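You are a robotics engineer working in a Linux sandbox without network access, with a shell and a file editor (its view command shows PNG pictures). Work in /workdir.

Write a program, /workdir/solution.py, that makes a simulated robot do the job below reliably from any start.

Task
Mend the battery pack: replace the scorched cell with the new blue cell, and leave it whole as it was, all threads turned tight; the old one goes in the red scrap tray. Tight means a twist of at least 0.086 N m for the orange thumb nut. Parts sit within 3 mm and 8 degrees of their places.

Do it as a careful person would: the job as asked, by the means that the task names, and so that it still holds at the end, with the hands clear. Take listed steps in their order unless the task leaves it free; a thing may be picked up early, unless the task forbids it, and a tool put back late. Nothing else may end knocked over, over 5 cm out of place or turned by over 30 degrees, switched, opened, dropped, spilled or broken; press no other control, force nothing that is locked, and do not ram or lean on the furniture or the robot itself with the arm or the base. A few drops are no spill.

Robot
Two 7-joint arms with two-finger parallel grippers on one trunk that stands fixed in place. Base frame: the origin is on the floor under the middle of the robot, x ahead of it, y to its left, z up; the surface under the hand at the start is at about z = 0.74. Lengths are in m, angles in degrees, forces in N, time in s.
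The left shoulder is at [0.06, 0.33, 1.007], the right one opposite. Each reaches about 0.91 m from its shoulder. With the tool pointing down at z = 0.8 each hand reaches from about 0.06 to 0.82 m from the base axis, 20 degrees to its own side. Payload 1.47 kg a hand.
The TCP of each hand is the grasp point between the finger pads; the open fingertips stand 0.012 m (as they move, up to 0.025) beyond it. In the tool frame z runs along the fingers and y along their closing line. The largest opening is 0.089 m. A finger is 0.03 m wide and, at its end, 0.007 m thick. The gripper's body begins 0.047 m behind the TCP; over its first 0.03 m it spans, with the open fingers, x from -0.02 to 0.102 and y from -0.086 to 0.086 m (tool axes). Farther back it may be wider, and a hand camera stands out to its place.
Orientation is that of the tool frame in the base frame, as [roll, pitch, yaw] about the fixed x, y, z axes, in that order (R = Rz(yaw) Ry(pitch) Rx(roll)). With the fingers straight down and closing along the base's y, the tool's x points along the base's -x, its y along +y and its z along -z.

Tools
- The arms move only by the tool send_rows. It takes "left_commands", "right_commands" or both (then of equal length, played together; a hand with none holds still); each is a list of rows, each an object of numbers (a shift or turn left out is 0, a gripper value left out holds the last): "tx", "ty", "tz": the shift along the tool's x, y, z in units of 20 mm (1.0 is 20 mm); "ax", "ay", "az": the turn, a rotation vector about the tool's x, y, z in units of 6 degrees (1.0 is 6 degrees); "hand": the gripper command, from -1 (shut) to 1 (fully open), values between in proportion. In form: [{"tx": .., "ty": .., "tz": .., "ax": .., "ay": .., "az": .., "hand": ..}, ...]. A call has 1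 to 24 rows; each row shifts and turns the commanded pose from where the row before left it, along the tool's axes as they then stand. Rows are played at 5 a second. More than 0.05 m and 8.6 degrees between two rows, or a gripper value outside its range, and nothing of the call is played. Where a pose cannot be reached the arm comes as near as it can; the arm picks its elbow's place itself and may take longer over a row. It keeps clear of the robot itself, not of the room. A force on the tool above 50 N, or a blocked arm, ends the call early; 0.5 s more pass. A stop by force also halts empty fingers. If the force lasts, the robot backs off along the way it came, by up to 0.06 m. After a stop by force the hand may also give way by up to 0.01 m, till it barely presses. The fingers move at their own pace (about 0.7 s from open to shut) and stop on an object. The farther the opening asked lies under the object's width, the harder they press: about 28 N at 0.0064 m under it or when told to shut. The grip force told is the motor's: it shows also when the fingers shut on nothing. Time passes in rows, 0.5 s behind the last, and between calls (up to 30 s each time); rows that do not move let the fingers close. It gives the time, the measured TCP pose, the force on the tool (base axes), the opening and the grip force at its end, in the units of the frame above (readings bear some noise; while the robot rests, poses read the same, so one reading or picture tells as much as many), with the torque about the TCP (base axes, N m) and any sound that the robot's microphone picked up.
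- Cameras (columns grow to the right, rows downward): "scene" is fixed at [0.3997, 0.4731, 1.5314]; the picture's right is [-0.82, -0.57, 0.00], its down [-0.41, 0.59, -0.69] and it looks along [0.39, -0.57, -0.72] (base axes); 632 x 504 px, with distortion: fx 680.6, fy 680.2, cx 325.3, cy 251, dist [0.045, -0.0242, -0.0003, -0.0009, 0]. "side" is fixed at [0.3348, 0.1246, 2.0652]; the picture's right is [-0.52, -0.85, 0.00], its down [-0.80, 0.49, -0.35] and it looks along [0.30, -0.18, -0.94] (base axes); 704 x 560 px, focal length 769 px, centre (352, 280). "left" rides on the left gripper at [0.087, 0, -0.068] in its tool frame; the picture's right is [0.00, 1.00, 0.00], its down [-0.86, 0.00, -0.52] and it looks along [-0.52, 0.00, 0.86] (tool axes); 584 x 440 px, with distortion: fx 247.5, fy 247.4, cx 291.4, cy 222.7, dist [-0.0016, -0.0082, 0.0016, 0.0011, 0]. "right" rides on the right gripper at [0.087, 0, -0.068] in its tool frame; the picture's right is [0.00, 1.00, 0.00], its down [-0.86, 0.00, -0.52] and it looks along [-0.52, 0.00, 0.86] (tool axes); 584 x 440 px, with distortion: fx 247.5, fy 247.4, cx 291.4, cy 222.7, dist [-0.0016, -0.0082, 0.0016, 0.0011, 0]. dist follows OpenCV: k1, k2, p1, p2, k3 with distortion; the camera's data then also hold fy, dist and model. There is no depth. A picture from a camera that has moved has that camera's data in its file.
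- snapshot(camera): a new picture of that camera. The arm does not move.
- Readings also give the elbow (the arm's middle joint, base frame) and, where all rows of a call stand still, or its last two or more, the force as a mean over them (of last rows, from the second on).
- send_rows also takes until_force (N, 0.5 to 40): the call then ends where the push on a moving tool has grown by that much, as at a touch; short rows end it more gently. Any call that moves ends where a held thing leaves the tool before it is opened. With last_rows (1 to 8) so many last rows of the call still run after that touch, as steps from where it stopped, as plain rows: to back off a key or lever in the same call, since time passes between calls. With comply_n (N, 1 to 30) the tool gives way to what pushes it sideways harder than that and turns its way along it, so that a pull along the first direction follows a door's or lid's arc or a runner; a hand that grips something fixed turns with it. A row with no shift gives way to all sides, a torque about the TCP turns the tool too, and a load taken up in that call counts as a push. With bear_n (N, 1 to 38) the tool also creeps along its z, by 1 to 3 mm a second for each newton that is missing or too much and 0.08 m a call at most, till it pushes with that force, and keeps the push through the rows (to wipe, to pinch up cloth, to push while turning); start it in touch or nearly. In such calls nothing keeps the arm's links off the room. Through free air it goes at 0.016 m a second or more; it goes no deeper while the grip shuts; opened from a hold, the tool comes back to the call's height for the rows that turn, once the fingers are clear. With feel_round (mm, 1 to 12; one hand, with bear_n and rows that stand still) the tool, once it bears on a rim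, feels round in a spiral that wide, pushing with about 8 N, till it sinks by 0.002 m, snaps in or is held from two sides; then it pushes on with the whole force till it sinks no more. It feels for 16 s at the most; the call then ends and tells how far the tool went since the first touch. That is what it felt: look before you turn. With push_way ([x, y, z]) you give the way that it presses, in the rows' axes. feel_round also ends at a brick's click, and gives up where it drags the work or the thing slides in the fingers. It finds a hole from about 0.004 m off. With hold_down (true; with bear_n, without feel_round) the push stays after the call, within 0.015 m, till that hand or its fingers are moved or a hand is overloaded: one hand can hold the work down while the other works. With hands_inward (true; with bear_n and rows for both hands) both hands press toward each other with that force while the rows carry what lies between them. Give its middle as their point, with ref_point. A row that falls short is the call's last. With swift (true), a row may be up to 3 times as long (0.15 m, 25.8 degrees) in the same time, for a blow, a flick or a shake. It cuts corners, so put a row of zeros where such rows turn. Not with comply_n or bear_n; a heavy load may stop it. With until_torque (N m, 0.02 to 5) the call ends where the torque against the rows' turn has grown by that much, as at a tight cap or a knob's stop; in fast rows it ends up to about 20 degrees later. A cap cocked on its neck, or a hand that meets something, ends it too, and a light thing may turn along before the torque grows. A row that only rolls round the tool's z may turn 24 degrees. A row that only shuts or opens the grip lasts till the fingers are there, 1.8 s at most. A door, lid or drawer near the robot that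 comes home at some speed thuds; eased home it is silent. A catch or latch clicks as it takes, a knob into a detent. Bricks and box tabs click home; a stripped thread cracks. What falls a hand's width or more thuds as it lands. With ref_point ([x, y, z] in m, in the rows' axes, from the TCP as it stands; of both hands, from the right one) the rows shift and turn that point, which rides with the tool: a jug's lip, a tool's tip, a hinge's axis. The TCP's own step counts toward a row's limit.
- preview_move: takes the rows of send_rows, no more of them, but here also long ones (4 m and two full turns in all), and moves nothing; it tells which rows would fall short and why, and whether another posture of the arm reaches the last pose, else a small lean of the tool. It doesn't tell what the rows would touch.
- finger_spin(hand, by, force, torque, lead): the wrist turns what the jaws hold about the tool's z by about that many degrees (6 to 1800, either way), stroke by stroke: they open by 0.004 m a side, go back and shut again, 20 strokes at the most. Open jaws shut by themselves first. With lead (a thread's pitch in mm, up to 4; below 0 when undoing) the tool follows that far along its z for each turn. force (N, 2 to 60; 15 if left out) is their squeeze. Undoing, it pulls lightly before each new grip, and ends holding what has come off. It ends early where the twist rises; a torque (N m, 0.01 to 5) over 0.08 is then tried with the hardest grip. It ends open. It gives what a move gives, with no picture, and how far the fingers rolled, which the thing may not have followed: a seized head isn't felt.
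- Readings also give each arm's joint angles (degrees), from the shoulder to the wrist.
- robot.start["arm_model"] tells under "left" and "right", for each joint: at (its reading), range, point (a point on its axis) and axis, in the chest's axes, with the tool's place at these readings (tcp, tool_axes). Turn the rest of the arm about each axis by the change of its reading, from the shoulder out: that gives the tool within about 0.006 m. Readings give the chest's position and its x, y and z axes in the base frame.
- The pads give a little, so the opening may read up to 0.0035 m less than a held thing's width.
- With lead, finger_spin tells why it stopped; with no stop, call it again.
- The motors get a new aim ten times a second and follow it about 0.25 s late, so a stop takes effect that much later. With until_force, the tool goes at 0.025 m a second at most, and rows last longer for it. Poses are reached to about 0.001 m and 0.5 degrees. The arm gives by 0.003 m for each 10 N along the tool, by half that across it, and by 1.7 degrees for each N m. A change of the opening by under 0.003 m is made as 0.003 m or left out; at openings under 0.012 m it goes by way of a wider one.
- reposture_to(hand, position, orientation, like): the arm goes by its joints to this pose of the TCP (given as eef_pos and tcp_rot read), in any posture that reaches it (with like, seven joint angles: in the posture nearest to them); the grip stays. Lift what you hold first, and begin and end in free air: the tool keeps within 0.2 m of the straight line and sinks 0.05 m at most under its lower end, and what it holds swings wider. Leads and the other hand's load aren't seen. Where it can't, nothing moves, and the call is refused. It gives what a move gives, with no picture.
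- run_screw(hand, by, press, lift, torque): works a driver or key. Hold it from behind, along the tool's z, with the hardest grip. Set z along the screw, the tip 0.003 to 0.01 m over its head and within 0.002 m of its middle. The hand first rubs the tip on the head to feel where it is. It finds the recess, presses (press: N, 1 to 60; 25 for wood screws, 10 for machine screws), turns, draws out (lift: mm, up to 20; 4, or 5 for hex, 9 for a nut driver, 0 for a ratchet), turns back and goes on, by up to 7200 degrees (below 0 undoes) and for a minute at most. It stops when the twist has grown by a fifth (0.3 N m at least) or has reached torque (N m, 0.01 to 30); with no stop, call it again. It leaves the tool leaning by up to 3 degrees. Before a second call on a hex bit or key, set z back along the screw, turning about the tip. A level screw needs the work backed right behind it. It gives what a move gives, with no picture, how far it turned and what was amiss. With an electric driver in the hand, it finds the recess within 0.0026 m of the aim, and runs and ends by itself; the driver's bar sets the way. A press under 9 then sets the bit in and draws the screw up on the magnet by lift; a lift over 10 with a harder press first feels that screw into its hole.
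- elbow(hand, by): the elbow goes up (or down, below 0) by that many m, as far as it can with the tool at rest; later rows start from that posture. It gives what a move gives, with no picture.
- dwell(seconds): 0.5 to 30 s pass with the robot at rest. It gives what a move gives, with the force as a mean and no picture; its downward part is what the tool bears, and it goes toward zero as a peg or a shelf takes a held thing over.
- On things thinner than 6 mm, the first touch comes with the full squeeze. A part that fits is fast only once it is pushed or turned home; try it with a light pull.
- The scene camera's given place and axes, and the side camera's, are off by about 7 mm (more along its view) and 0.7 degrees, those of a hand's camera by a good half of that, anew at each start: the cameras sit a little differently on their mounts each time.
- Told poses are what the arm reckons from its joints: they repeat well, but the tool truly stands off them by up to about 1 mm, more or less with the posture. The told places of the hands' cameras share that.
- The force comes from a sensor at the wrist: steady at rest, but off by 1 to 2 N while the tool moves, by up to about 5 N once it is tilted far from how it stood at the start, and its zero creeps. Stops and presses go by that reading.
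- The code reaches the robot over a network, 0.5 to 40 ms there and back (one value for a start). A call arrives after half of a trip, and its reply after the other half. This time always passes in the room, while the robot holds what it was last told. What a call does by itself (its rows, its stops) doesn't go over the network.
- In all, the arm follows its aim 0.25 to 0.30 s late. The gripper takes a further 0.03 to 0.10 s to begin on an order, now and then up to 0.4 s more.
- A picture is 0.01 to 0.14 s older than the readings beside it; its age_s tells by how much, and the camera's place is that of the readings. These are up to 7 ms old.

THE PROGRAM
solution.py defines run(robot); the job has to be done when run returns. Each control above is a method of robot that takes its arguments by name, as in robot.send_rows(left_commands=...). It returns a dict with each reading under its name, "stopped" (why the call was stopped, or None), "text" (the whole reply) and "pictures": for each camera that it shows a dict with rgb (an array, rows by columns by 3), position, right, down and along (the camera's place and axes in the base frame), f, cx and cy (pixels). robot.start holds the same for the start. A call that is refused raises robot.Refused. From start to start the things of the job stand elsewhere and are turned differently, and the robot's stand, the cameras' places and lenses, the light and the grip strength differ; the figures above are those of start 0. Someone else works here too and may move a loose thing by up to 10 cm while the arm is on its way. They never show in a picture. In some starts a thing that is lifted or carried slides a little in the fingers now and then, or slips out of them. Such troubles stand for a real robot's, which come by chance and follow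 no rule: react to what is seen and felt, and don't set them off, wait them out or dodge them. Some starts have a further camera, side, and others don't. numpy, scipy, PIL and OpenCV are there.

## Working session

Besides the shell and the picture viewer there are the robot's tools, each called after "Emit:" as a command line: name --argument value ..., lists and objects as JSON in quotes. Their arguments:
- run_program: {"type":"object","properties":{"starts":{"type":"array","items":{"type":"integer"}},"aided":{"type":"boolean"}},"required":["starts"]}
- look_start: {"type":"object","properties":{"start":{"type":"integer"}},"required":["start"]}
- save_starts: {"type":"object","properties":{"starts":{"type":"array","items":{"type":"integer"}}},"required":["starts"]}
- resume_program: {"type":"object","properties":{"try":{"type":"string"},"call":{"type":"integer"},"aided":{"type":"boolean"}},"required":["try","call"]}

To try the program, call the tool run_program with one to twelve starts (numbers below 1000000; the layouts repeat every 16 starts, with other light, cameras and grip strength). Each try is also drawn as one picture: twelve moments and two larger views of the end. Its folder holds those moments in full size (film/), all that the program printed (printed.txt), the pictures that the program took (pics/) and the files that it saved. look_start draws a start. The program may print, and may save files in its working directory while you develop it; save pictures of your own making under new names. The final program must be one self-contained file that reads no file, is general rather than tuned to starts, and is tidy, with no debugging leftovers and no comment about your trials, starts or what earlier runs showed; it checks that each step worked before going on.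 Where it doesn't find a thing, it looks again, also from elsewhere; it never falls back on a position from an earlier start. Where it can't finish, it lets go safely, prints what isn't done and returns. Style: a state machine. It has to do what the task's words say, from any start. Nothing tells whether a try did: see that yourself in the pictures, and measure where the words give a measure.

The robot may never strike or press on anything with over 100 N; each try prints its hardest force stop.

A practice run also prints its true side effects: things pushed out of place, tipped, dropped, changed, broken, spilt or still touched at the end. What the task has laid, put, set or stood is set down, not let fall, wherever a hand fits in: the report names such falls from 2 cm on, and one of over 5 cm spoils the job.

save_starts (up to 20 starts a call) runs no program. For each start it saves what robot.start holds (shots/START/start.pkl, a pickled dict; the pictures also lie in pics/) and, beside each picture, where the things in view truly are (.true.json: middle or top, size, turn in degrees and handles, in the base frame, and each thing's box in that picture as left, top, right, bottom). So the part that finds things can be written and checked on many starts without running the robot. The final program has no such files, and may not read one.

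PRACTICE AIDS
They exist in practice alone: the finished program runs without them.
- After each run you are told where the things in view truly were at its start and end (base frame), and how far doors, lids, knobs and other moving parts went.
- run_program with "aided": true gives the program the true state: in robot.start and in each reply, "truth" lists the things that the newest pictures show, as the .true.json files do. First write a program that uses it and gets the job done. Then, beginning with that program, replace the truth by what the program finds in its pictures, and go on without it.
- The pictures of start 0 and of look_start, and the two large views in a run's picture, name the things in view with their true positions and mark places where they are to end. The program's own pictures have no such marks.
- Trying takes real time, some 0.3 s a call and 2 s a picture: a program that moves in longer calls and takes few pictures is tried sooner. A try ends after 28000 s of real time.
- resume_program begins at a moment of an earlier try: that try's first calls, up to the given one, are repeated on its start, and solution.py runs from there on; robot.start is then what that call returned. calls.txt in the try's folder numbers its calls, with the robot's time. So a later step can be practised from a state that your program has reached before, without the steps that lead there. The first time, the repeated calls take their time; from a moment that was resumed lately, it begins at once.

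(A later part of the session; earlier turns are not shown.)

View /workdir/tmp/m.png

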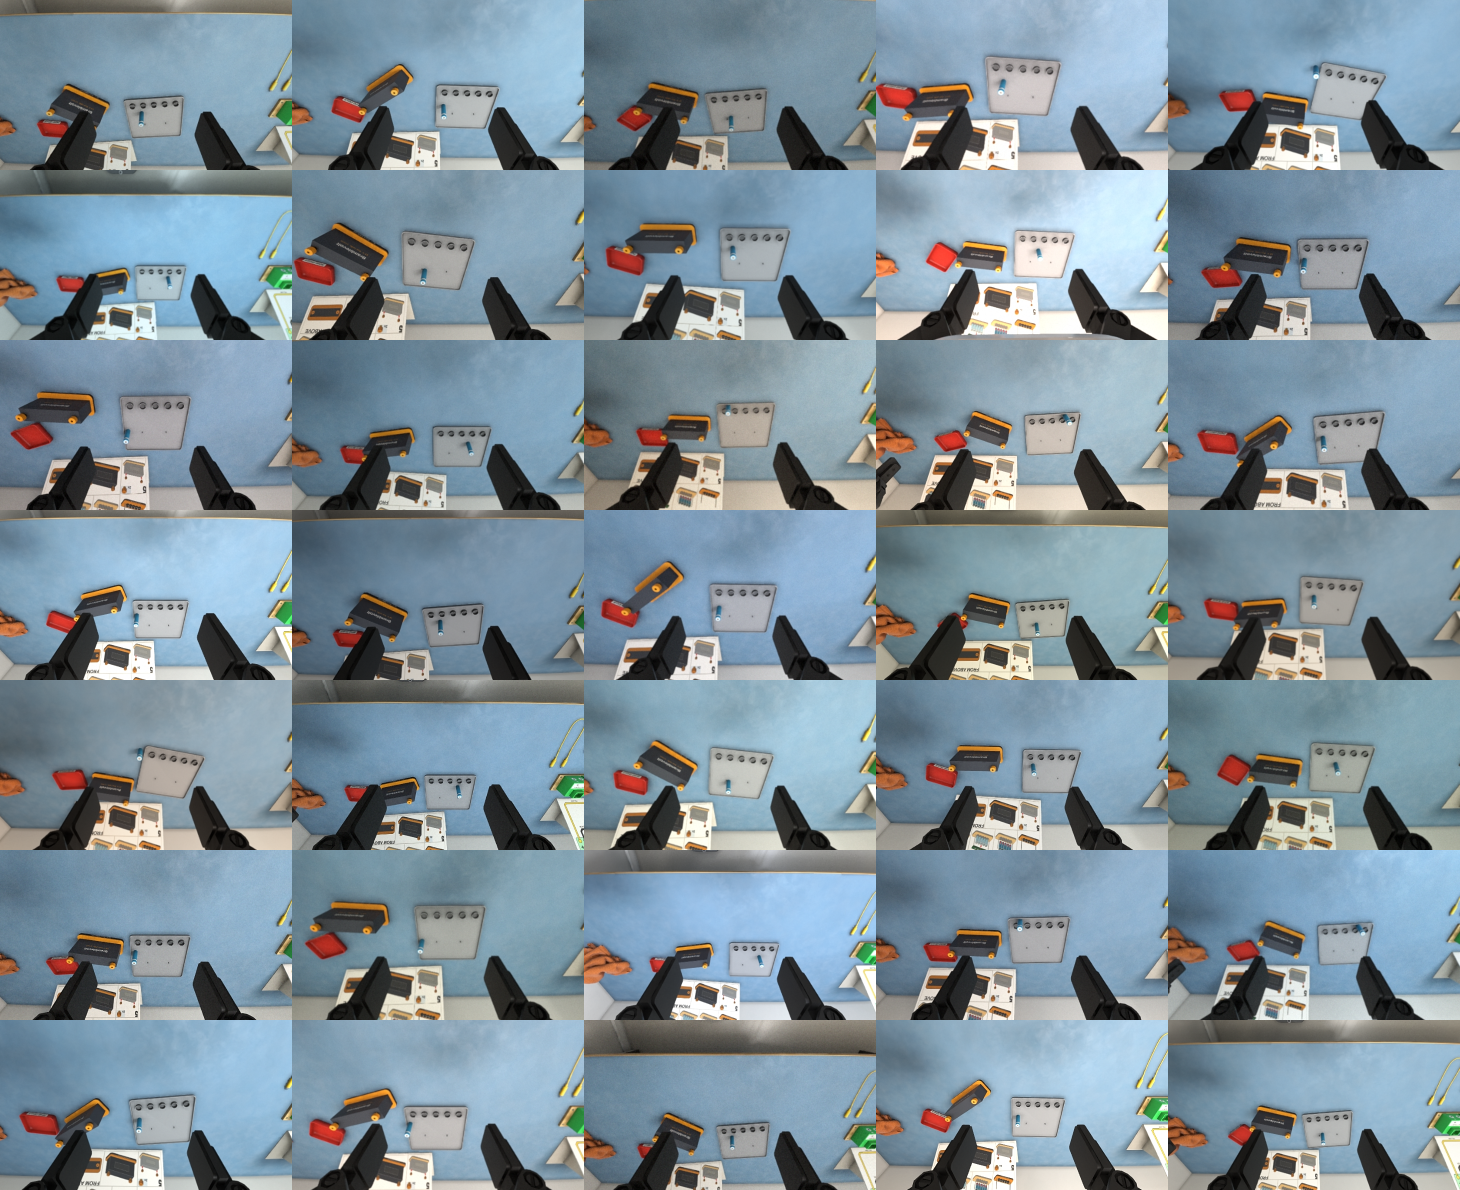

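```bash
cd /workdir; ls; ls runs dev; cat dev/lib1.py; cat dev/e11.py; cat dev/mont.py
```

```text
dev
pics
runs
shots
solution.py
start0
tmp
dev:
e1.py
e10.py
e11.py
e2.py
e3.py
e4.py
e5.py
e6.py
e7.py
e8.py
e9.py
lib0.py
lib1.py
mont.py

runs:
002_start7
003_start1
004_start1
005_start7
006_start7
007_start7
008_start7
009_start7
010_start7
011_start7
012_start7
014_start0
014_start10
014_start12
014_start4
014_start5
014_start8
import numpy as np, cv2, pickle, time
from scipy.spatial.transform import Rotation as Rot
np.set_printoptions(precision=4, suppress=True, linewidth=160)
Z = np.array([0, 0, 1.0])
def down(yaw, tilt=0.0):
    c, s = np.cos(np.radians(yaw)), np.sin(np.radians(yaw))
    R = np.array([[c, s, 0], [s, -c, 0], [0, 0, -1.0]])
    return R @ Rot.from_euler('y', tilt, degrees=True).as_matrix()
def tip(w): return 0.012 + np.sqrt(0.055**2 - (w/2-0.009)**2) - 0.04204
def hcmd(w): return float(np.clip(w / 0.0889 * 2 - 1, -1, 1))
def unit(a): return np.array([np.cos(np.radians(a)), np.sin(np.radians(a)), 0])
class Arm:
    def __init__(s, bot, h):
        s.b = bot; s.h = h; s.sync()
    def get(s, k): return s.b.last[s.h + '_' + k]
    def pose(s):
        return np.array(s.get('eef_pos')), Rot.from_euler('xyz', s.get('tcp_rot'), degrees=True).as_matrix()
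    def sync(s): s.p, s.R = s.pose()
    def show(s, tag=''):
        L = s.b.last
        print(tag, 't', L['time'], s.h[0], s.get('eef_pos'), s.get('tcp_rot'), 'err', (s.pose()[0]-s.p)*1000, 'F', L.get(s.h+'_mean force', s.get('contact_force')), 'M', s.get('moment'), 'w', s.get('gripper_width'), s.get('grip_force'), 'q7', s.get('joint angles')[6], L['stopped'] or '')
        for l in L['text'].split('\n'):
            if not l.startswith(('left','right','chest','time')): print('   >', l)
    def plan(s, p, R=None, step=0.03, rv=None, turn=8.0):
        p = np.array(p, float)
        if rv is None: rv = Rot.from_matrix(s.R.T @ (s.R if R is None else R)).as_rotvec(degrees=True)
        n = max(1, int(np.ceil(np.linalg.norm(p - s.p) / step)), int(np.ceil(np.linalg.norm(rv) / turn)))
        out = []; dR = Rot.from_rotvec(rv / n, degrees=True).as_matrix()
        for i in range(n):
            t = s.R.T @ (p - s.p) / n / 0.02; a = rv / n / 6
            out.append(dict(tx=float(t[0]), ty=float(t[1]), tz=float(t[2]), ax=float(a[0]), ay=float(a[1]), az=float(a[2])))
            s.R = s.R @ dR
        s.p = p
        return out
    def send(s, rows, **k):
        for i in range(0, len(rows), 24):
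            r = s.b.call('send_rows', **{s.h + '_commands': rows[i:i+24]}, **k)
            if r['stopped']:
                s.sync(); break
        return r
    def move(s, p, R=None, step=0.03, w=None, free=True, **k):
        rows = s.plan(p, R, step)
        if w is not None: rows[0]['hand'] = hcmd(w)
        r = s.send(rows, **k)
        if free: s.blend()
        return r
    def blend(s, g=0.4):
        p, R = s.pose()
        if np.linalg.norm(p - s.p) > 0.0012: g = 1.0
        s.p = s.p + g * (p - s.p)
        s.R = s.R @ Rot.from_rotvec(g * Rot.from_matrix(s.R.T @ R).as_rotvec()).as_matrix()
    def roll_rows(s, deg, dz=0.0):
        n = int(np.ceil(abs(deg) / 23.9))
        s.R = s.R @ Rot.from_euler('z', deg, degrees=True).as_matrix()
        s.p = s.p + s.R[:, 2] * dz
        return [dict(az=deg / n / 6, tz=dz / n / 0.02) for _ in range(n)]
    def grip(s, w): return s.send([dict(hand=hcmd(w))])
    def still(s): return s.send([dict(tx=0.0)]*3)
class Bot:
    def __init__(s, robot):
        s.r = robot; s.last = robot.start; s.n = 0
        s.L = Arm(s, 'left'); s.R = Arm(s, 'right')
    def call(s, name, **k):
        r = getattr(s.r, name)(**k)
        if 'left_eef_pos' in r: s.last = r
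        return r
    def snap(s, cam, tag=''):
        r = s.call('snapshot', camera=cam)
        d = dict(r); d['tag'] = tag; d['state'] = {k: v for k, v in s.last.items() if k != 'pictures'}
        pickle.dump(d, open(f'snap{s.n:02d}_{tag}.pkl', 'wb')); s.n += 1
        return r
def tr(r, names=('holder','nut','cover','cell','board','bar','plate','')):
    for t in r['truth']:
        if any(n in t['name'] for n in names) and not any(n in t['name'] for n in ('leaflet','shirt','tray')): print('    ', t['name'], t.get('centre'), t.get('size'), t.get('yaw'), t.get('tilt'), {k:v for k,v in t.items() if k not in ('name','centre','size','yaw','tilt','foot_top_z')} or '')
def things(r, name): return [t for t in r['truth'] if name in t['name']]
SH={'left':np.array([0.06,0.33,1.007]),'right':np.array([0.06,-0.33,1.007])}
def clampreach(h,p):
    p=np.array(p,float); d=p[:2]-SH[h][:2]; r=np.linalg.norm(d); m=0.076+np.sqrt(0.63**2-(p[2]+0.247-1.007)**2)
    if r>m: p[:2]=SH[h][:2]+d*m/r
    return p
def run(robot):
    b = Bot(robot)
    H = things(robot.start,'holder')[0]; c=np.array(H['centre'])
    C = np.array(things(robot.start,'blue cell')[0]['centre']); S=np.array(things(robot.start,'scrap')[0]['top'])
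    def go(a,p,hd,tag,w=None):
        p=clampreach(a.h,p)
        rows=a.plan(p,down(hd),step=0.04)
        if w is not None: rows[0]['hand']=hcmd(w)
        a.send(rows+[dict(tx=0.0)]); a.show(tag); a.blend(); b.snap(a.h,a.h[0]+tag)
    b.L.move([0.32,0.36,1.05],down(180)); b.R.move([0.32,-0.36,1.05],down(180))
    for a,s in ((b.L,1),(b.R,-1)):
        go(a,[0.56,0.12*s,1.04],180,'survey')
        for hd,z,back in ((0,0.97,0.03),(0,0.90,0.0),(60,0.91,0.02),(120,0.92,0.02),(180,0.90,0.0)):
            h=180+s*hd
            p=c+unit(h)*back; p[2]=z
            go(a,p,h,f'cal{hd}')
        go(a,a.p+Z*0.02,180+s*90,'mid')
        if s>0:
            go(a,[C[0],C[1],0.93],180,'cell'); go(a,[C[0],C[1],0.86],180,'cell2',w=0.05)
        else:
            go(a,[S[0],S[1],0.93],180,'scrap')
        a.move([a.p[0],a.p[1],0.96]); a.move([0.32,0.36*s,1.05],down(180),w=0.0889)
import sys, pickle, glob, cv2, numpy as np
# mont.py run cols scale idx...
run=glob.glob('/workdir/runs/'+sys.argv[1]+'*')[0]; cols=int(sys.argv[2]); sc=float(sys.argv[3])
fs=sorted(glob.glob(run+'/snap*.pkl'))
if len(sys.argv)>4: fs=[f for a in sys.argv[4:] for f in fs if (a.isdigit() and int(f.split('snap')[-1].split('_')[0])==int(a)) or (not a.isdigit() and a in f.split('snap')[-1])]
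I=[]
for f in fs:
    d=pickle.load(open(f,'rb')); im=list(d['pictures'].values())[0]['rgb'][:,:,::-1].copy()
    im=cv2.resize(im,(int(584*sc),int(440*sc)),interpolation=cv2.INTER_CUBIC if sc>1 else cv2.INTER_AREA); cv2.putText(im,f.split('snap')[-1][:-4],(4,14),0,0.5,(0,255,255),1); I.append(im)
while len(I)%cols: I.append(I[0]*0)
cv2.imwrite('/workdir/tmp/m.png',np.vstack([np.hstack(I[i:i+cols]) for i in range(0,len(I),cols)]))
```

```bash
cd /workdir; python dev/mont.py 014_start0 4 0.8; ls runs/014_start0
```

```text
calls.txt
film
film.png
pics
printed.txt
snap00_lsurvey.pkl
snap01_lcal0.pkl
snap02_lcal0.pkl
snap03_lcal60.pkl
snap04_lcal120.pkl
snap05_lcal180.pkl
snap06_lmid.pkl
snap07_lcell.pkl
snap08_lcell2.pkl
snap09_rsurvey.pkl
snap10_rcal0.pkl
snap11_rcal0.pkl
snap12_rcal60.pkl
snap13_rcal120.pkl
snap14_rcal180.pkl
snap15_rmid.pkl
snap16_rscrap.pkl
solution.py
```

View /workdir/tmp/m.png

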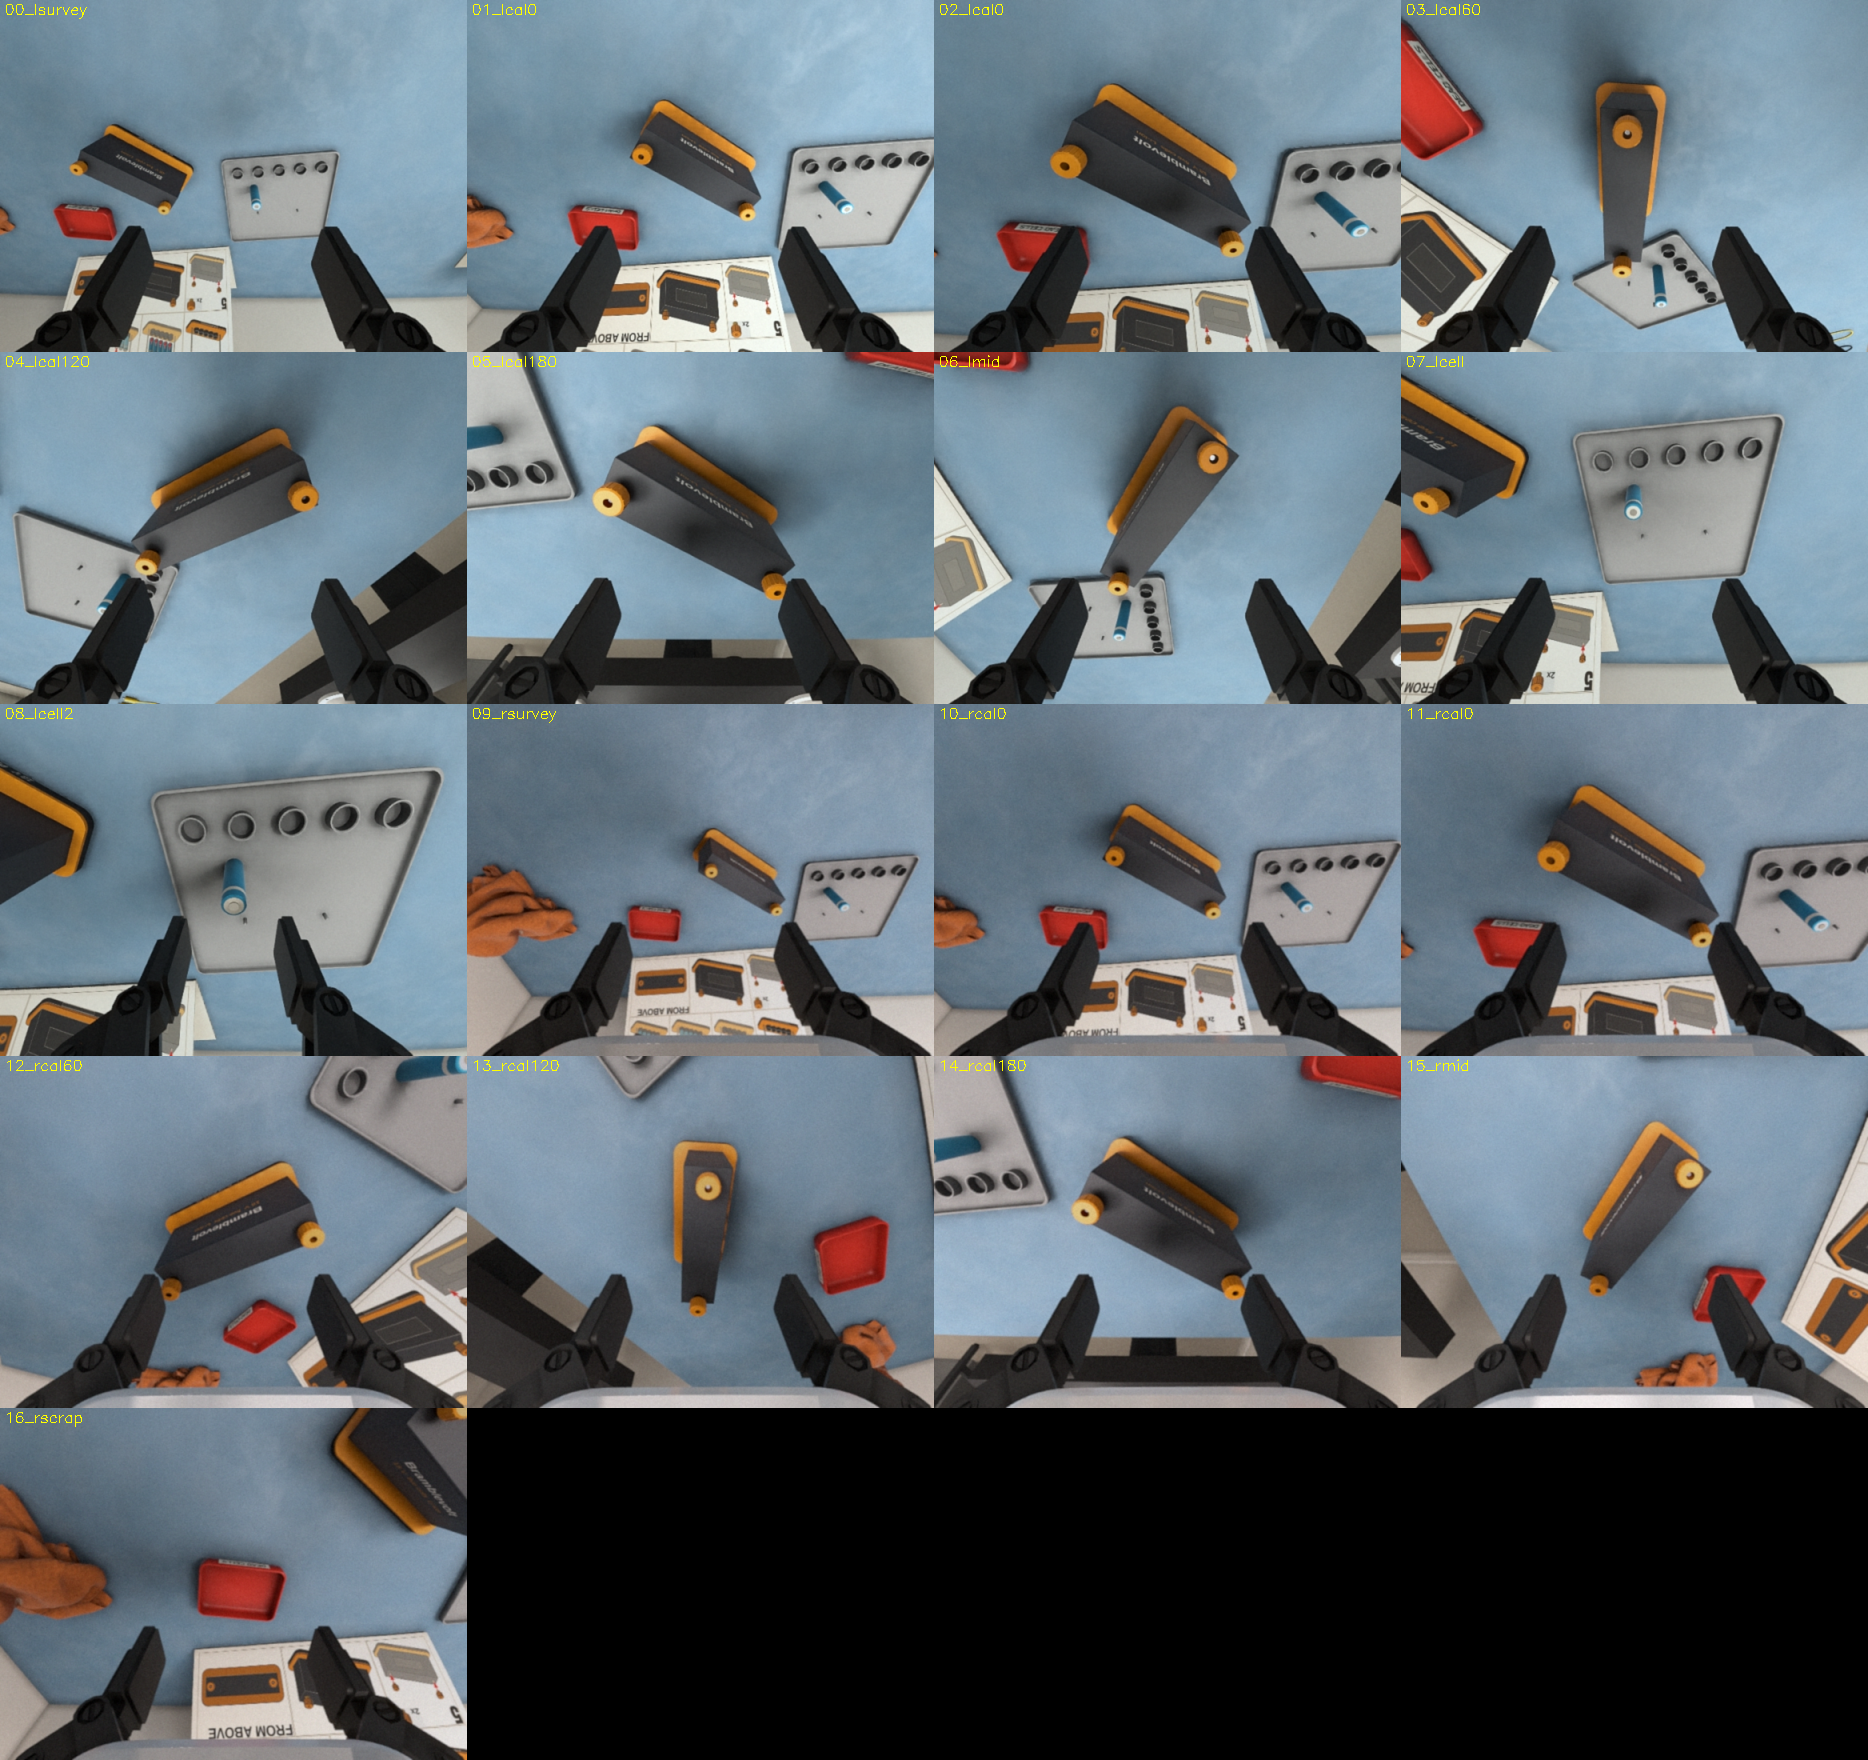

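```bash
cd /workdir; ls runs/006_start7/*.pkl runs/007_start7/*.pkl runs/008_start7/*.pkl | xargs -n1 basename | tr '\n' ' '; python dev/mont.py 007_start7 3 1.0; python - <<'E'
import pickle,numpy as np
d=pickle.load(open('runs/014_start0/snap01_lcal0.pkl','rb'))
p=d['pictures']['left']; print({k:v for k,v in p.items() if k!='rgb'}); print(d['state'].keys()); print(d['truth'])
E
```

```text
snap00_a.pkl snap01_b.pkl snap02_c.pkl snap03_d.pkl snap04_e.pkl snap05_f.pkl snap06_g.pkl snap07_h.pkl snap08_i.pkl snap09_j.pkl snap10_k.pkl snap00_a.pkl snap01_b.pkl snap02_c.pkl snap03_d.pkl snap04_e.pkl snap05_f.pkl snap06_g.pkl snap07_h.pkl snap00_a.pkl snap01_b.pkl snap02_c.pkl snap03_d.pkl snap04_e.pkl snap05_f.pkl {'position': array([ 0.5255, -0.0469,  1.0371]), 'right': array([-1.5e-03,  1.0e+00, -9.0e-04]), 'down': array([0.8553, 0.0017, 0.5181]), 'along': array([ 0.5181, -0.    , -0.8553]), 'f': 247.5, 'cx': 291.4, 'cy': 222.7, 'fy': 247.4, 'dist': array([-0.0016, -0.0082,  0.0016,  0.0011,  0.    ]), 'model': 'radial', 'age_s': 0.041}
dict_keys(['stopped', 'text', 'time', 'left_eef_pos', 'left_tcp_rot', 'left_contact_force', 'left_moment', 'left_gripper_width', 'left_grip_force', 'left_joint angles', 'left_elbow', 'right_eef_pos', 'right_tcp_rot', 'right_contact_force', 'right_moment', 'right_gripper_width', 'right_grip_force', 'right_joint angles', 'right_elbow', "left joints allow a turn about the tool's z of", 'chest position', 'chest axes', 'truth'])
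[{'name': 'cell holder', 'centre': [0.644, -0.048, 0.795], 'size': [0.172, 0.072, 0.111], 'yaw': -123.0, 'tilt': 0, 'foot_top_z': [0.74, 0.851]}, {'name': 'blue cell', 'centre': [0.71, 0.163, 0.776], 'size': [0.018, 0.018, 0.065], 'yaw': 50.0, 'tilt': 0, 'foot_top_z': [0.744, 0.809]}, {'name': 'pack cover', 'centre': [0.644, -0.048, 0.796], 'size': [0.156, 0.039, 0.08], 'yaw': -123.0, 'tilt': 0, 'foot_top_z': [0.756, 0.836]}, {'name': 'orange thumb nut', 'centre': [0.681, 0.008, 0.846], 'size': [0.018, 0.018, 0.02], 'yaw': -123.0, 'tilt': 0, 'foot_top_z': [0.836, 0.856]}, {'name': 'orange thumb nut', 'centre': [0.607, -0.104, 0.846], 'size': [0.018, 0.018, 0.02], 'yaw': -123.0, 'tilt': 0, 'foot_top_z': [0.836, 0.856]}, {'name': 'red scrap tray', 'top': [0.804, -0.228, 0.744], 'size': [0.114, 0.084], 'yaw': -97.0}, {'name': 'red scrap tray', 'centre': [0.804, -0.228, 0.752], 'size': [0.12, 0.09, 0.024], 'yaw': -97.0, 'tilt': 0, 'foot_top_z': [0.74, 0.764]}, {'name': 'pack parts tray', 'centre': [0.746, 0.219, 0.748], 'size': [0.23, 0.23, 0.016], 'yaw': -85.0, 'tilt': 0, 'foot_top_z': [0.74, 0.756]}, {'name': 'battery pack leaflet', 'centre': [1.012, -0.091, 0.873], 'size': [0.42, 0.193, 0.265], 'yaw': -84.0, 'tilt': 0, 'foot_top_z': [0.74, 1.005]}]
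```

View /workdir/tmp/m.png

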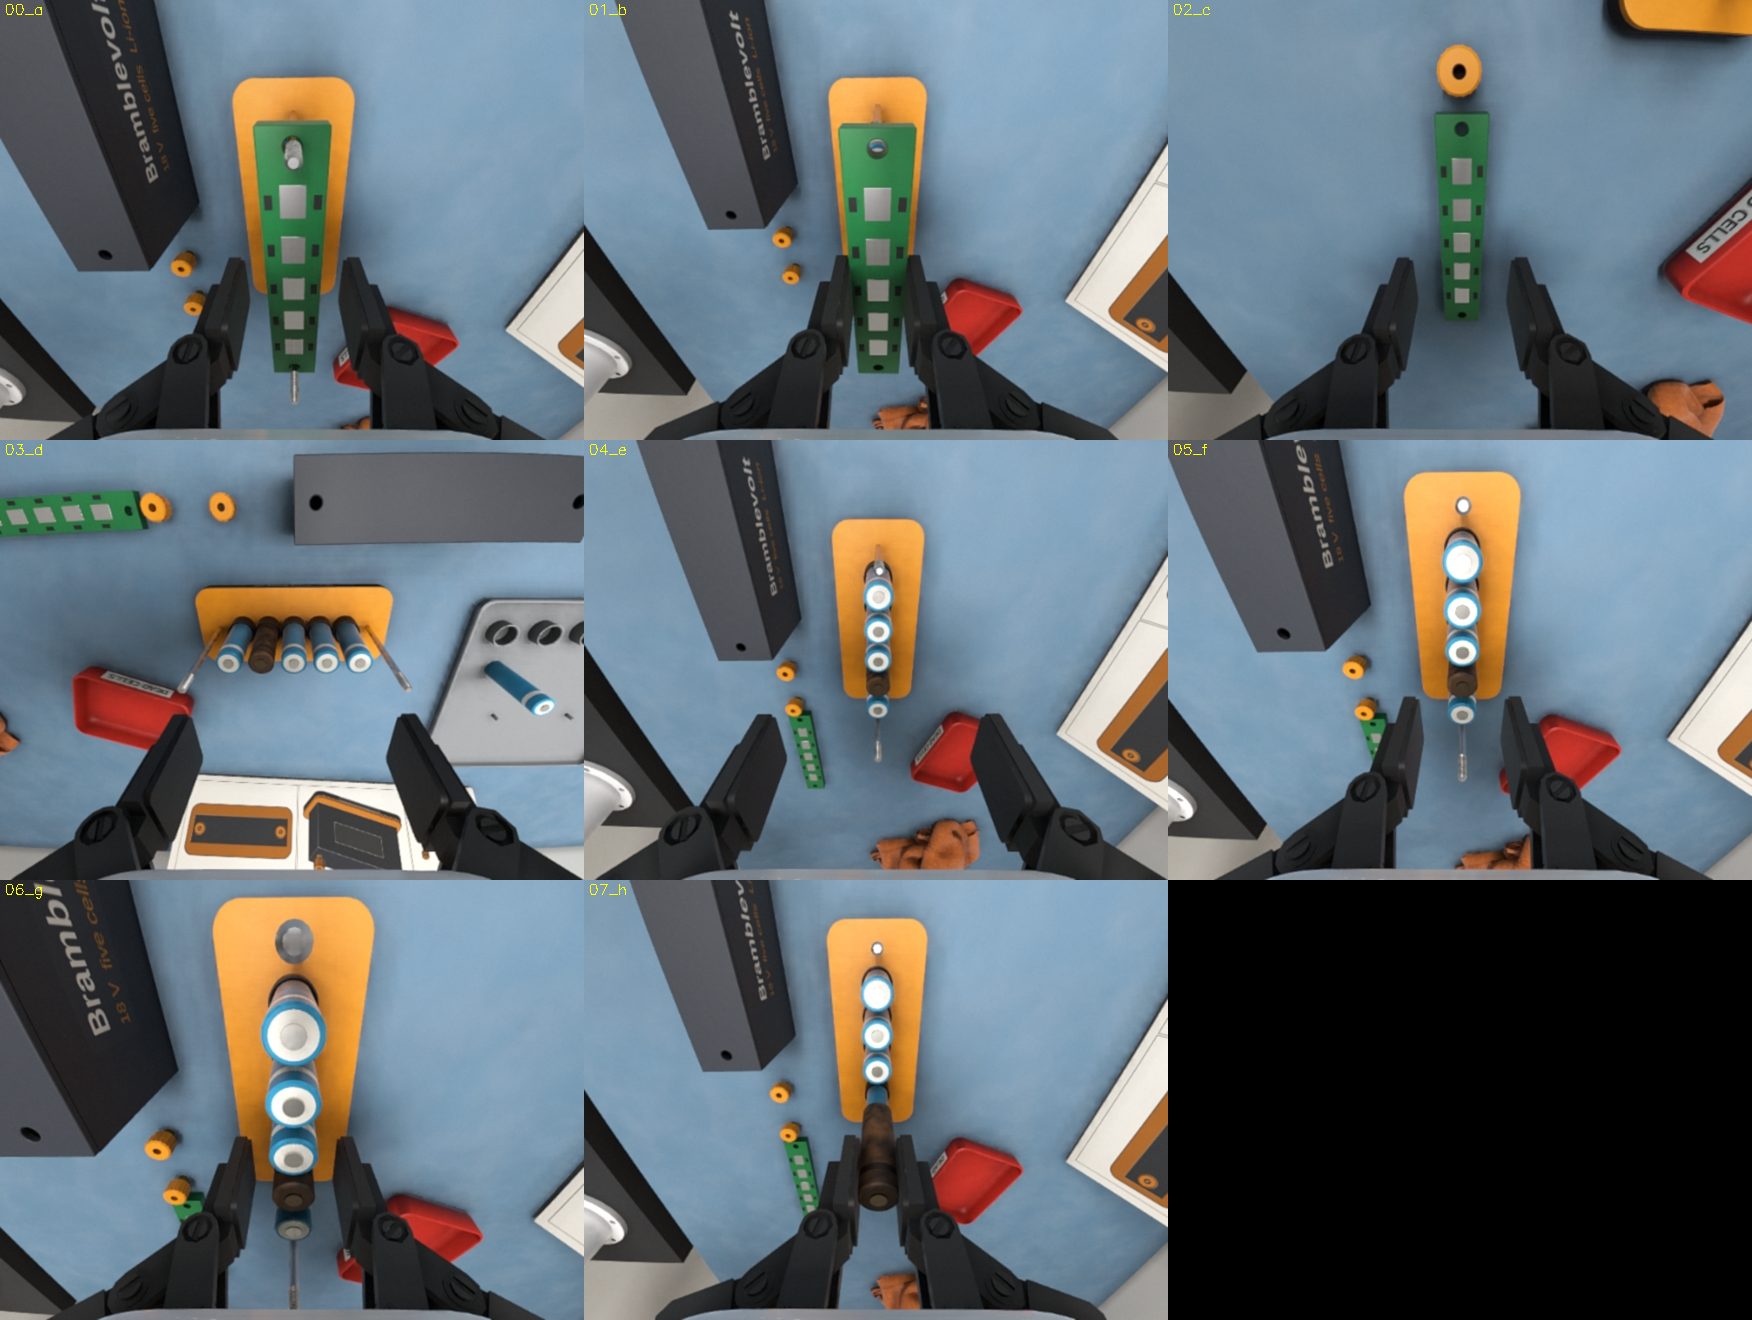

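```bash
cd /workdir; python - <<'E'
import pickle,numpy as np,cv2,glob
from scipy.spatial.transform import Rotation as Rot
def im(f): 
    d=pickle.load(open(glob.glob(f)[0],'rb')); return list(d['pictures'].values())[0]['rgb'][:,:,::-1]
def crop(f,x,y,w,h,s): return cv2.resize(im(f)[y:y+h,x:x+w],None,fx=s,fy=s,interpolation=cv2.INTER_CUBIC)
a=crop('runs/014_start0/snap08*',0,70,150,150,4); b=crop('runs/014_start0/snap02*',130,90,150,150,4); c=crop('runs/014_start0/snap02*',320,260,75,75,8)
d=crop('runs/007_start7/snap03*',170,130,150,150,4); e=crop('runs/007_start7/snap06*',130,220,100,100,6); f=crop('runs/007_start7/snap07*',220,190,150,150,4)
cv2.imwrite('tmp/m.png',np.vstack([np.hstack([a,b,c]),np.hstack([d,e,f])]))
for s in (0,4,5,8):
  for f in sorted(glob.glob(f'runs/014_start{s}/snap*cal[06]*.pkl')):
    D=pickle.load(open(f,'rb')); h,p=list(D['pictures'].items())[0]; S=D['state']
    R=Rot.from_euler('xyz',S[h+'_tcp_rot'],degrees=True).as_matrix()
    C=np.array([p['right'],p['down'],p['along']]).T
    print(s,h,np.round(R.T@(p['position']-S[h+'_eef_pos'])*1000,1),np.round((R.T@C)[:,2],4),p['f'],p['cx'],p['cy'])
E
```

```text
0 left [ 87.2   0.3 -67.2] [-5.181e-01  6.000e-04  8.553e-01] 247.5 291.4 222.7
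0 left [ 87.5   0.1 -66.7] [-0.5176  0.0017  0.8556] 247.5 291.4 222.7
0 left [ 86.8   0.6 -66.8] [-5.172e-01  4.000e-04  8.558e-01] 247.5 291.4 222.7
0 right [ 86.4   0.8 -68.6] [-0.5175  0.001   0.8557] 247.5 291.4 222.7
0 right [ 86.1   0.8 -68.4] [-0.5179  0.0016  0.8554] 247.5 291.4 222.7
0 right [ 86.9   0.6 -68.5] [-5.163e-01  8.000e-04  8.564e-01] 247.5 291.4 222.7
4 left [ 87.2   0.3 -67.3] [-5.171e-01  6.000e-04  8.560e-01] 247.5 291.4 222.7
4 left [ 87.1   0.2 -66.9] [-0.5178  0.0011  0.8555] 247.5 291.4 222.7
4 left [ 86.4   0.6 -67.1] [-5.184e-01  3.000e-04  8.551e-01] 247.5 291.4 222.7
4 right [ 86.1   0.2 -68.7] [-0.5169  0.0011  0.8561] 247.5 291.4 222.7
4 right [ 85.9   0.2 -68.9] [-5.172e-01  2.000e-04  8.559e-01] 247.5 291.4 222.7
4 right [ 86.5   0.7 -68.5] [-0.5163 -0.      0.8564] 247.5 291.4 222.7
5 left [ 86.    0.  -67.5] [-5.158e-01 -5.000e-04  8.567e-01] 247.5 291.4 222.7
5 left [ 86.2  -0.5 -67.1] [-5.163e-01  1.000e-04  8.564e-01] 247.5 291.4 222.7
5 left [ 86.3  -0.7 -67. ] [-5.169e-01 -3.000e-04  8.560e-01] 247.5 291.4 222.7
5 right [ 87.2  -0.5 -68.6] [-0.516  -0.0012  0.8566] 247.5 291.4 222.7
5 right [ 87.3  -0.6 -68.4] [-5.166e-01  2.000e-04  8.563e-01] 247.5 291.4 222.7
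5 right [ 86.1  -0.6 -68.3] [-5.162e-01 -3.000e-04  8.565e-01] 247.5 291.4 222.7
8 left [ 87.7  -0.6 -66.8] [-0.517   0.0012  0.856 ] 247.5 291.4 222.7
8 left [ 87.4  -0.9 -66.6] [-0.5183  0.0009  0.8552] 247.5 291.4 222.7
8 left [ 87.8  -0.  -66.7] [-5.171e-01  7.000e-04  8.559e-01] 247.5 291.4 222.7
8 right [ 87.2   0.9 -68.8] [-5.184e-01  8.000e-04  8.551e-01] 247.5 291.4 222.7
8 right [ 87.3   0.8 -68.3] [-0.5178  0.001   0.8555] 247.5 291.4 222.7
8 right [ 87.4  -0.1 -68.6] [-0.5167  0.0013  0.8562] 247.5 291.4 222.7
```

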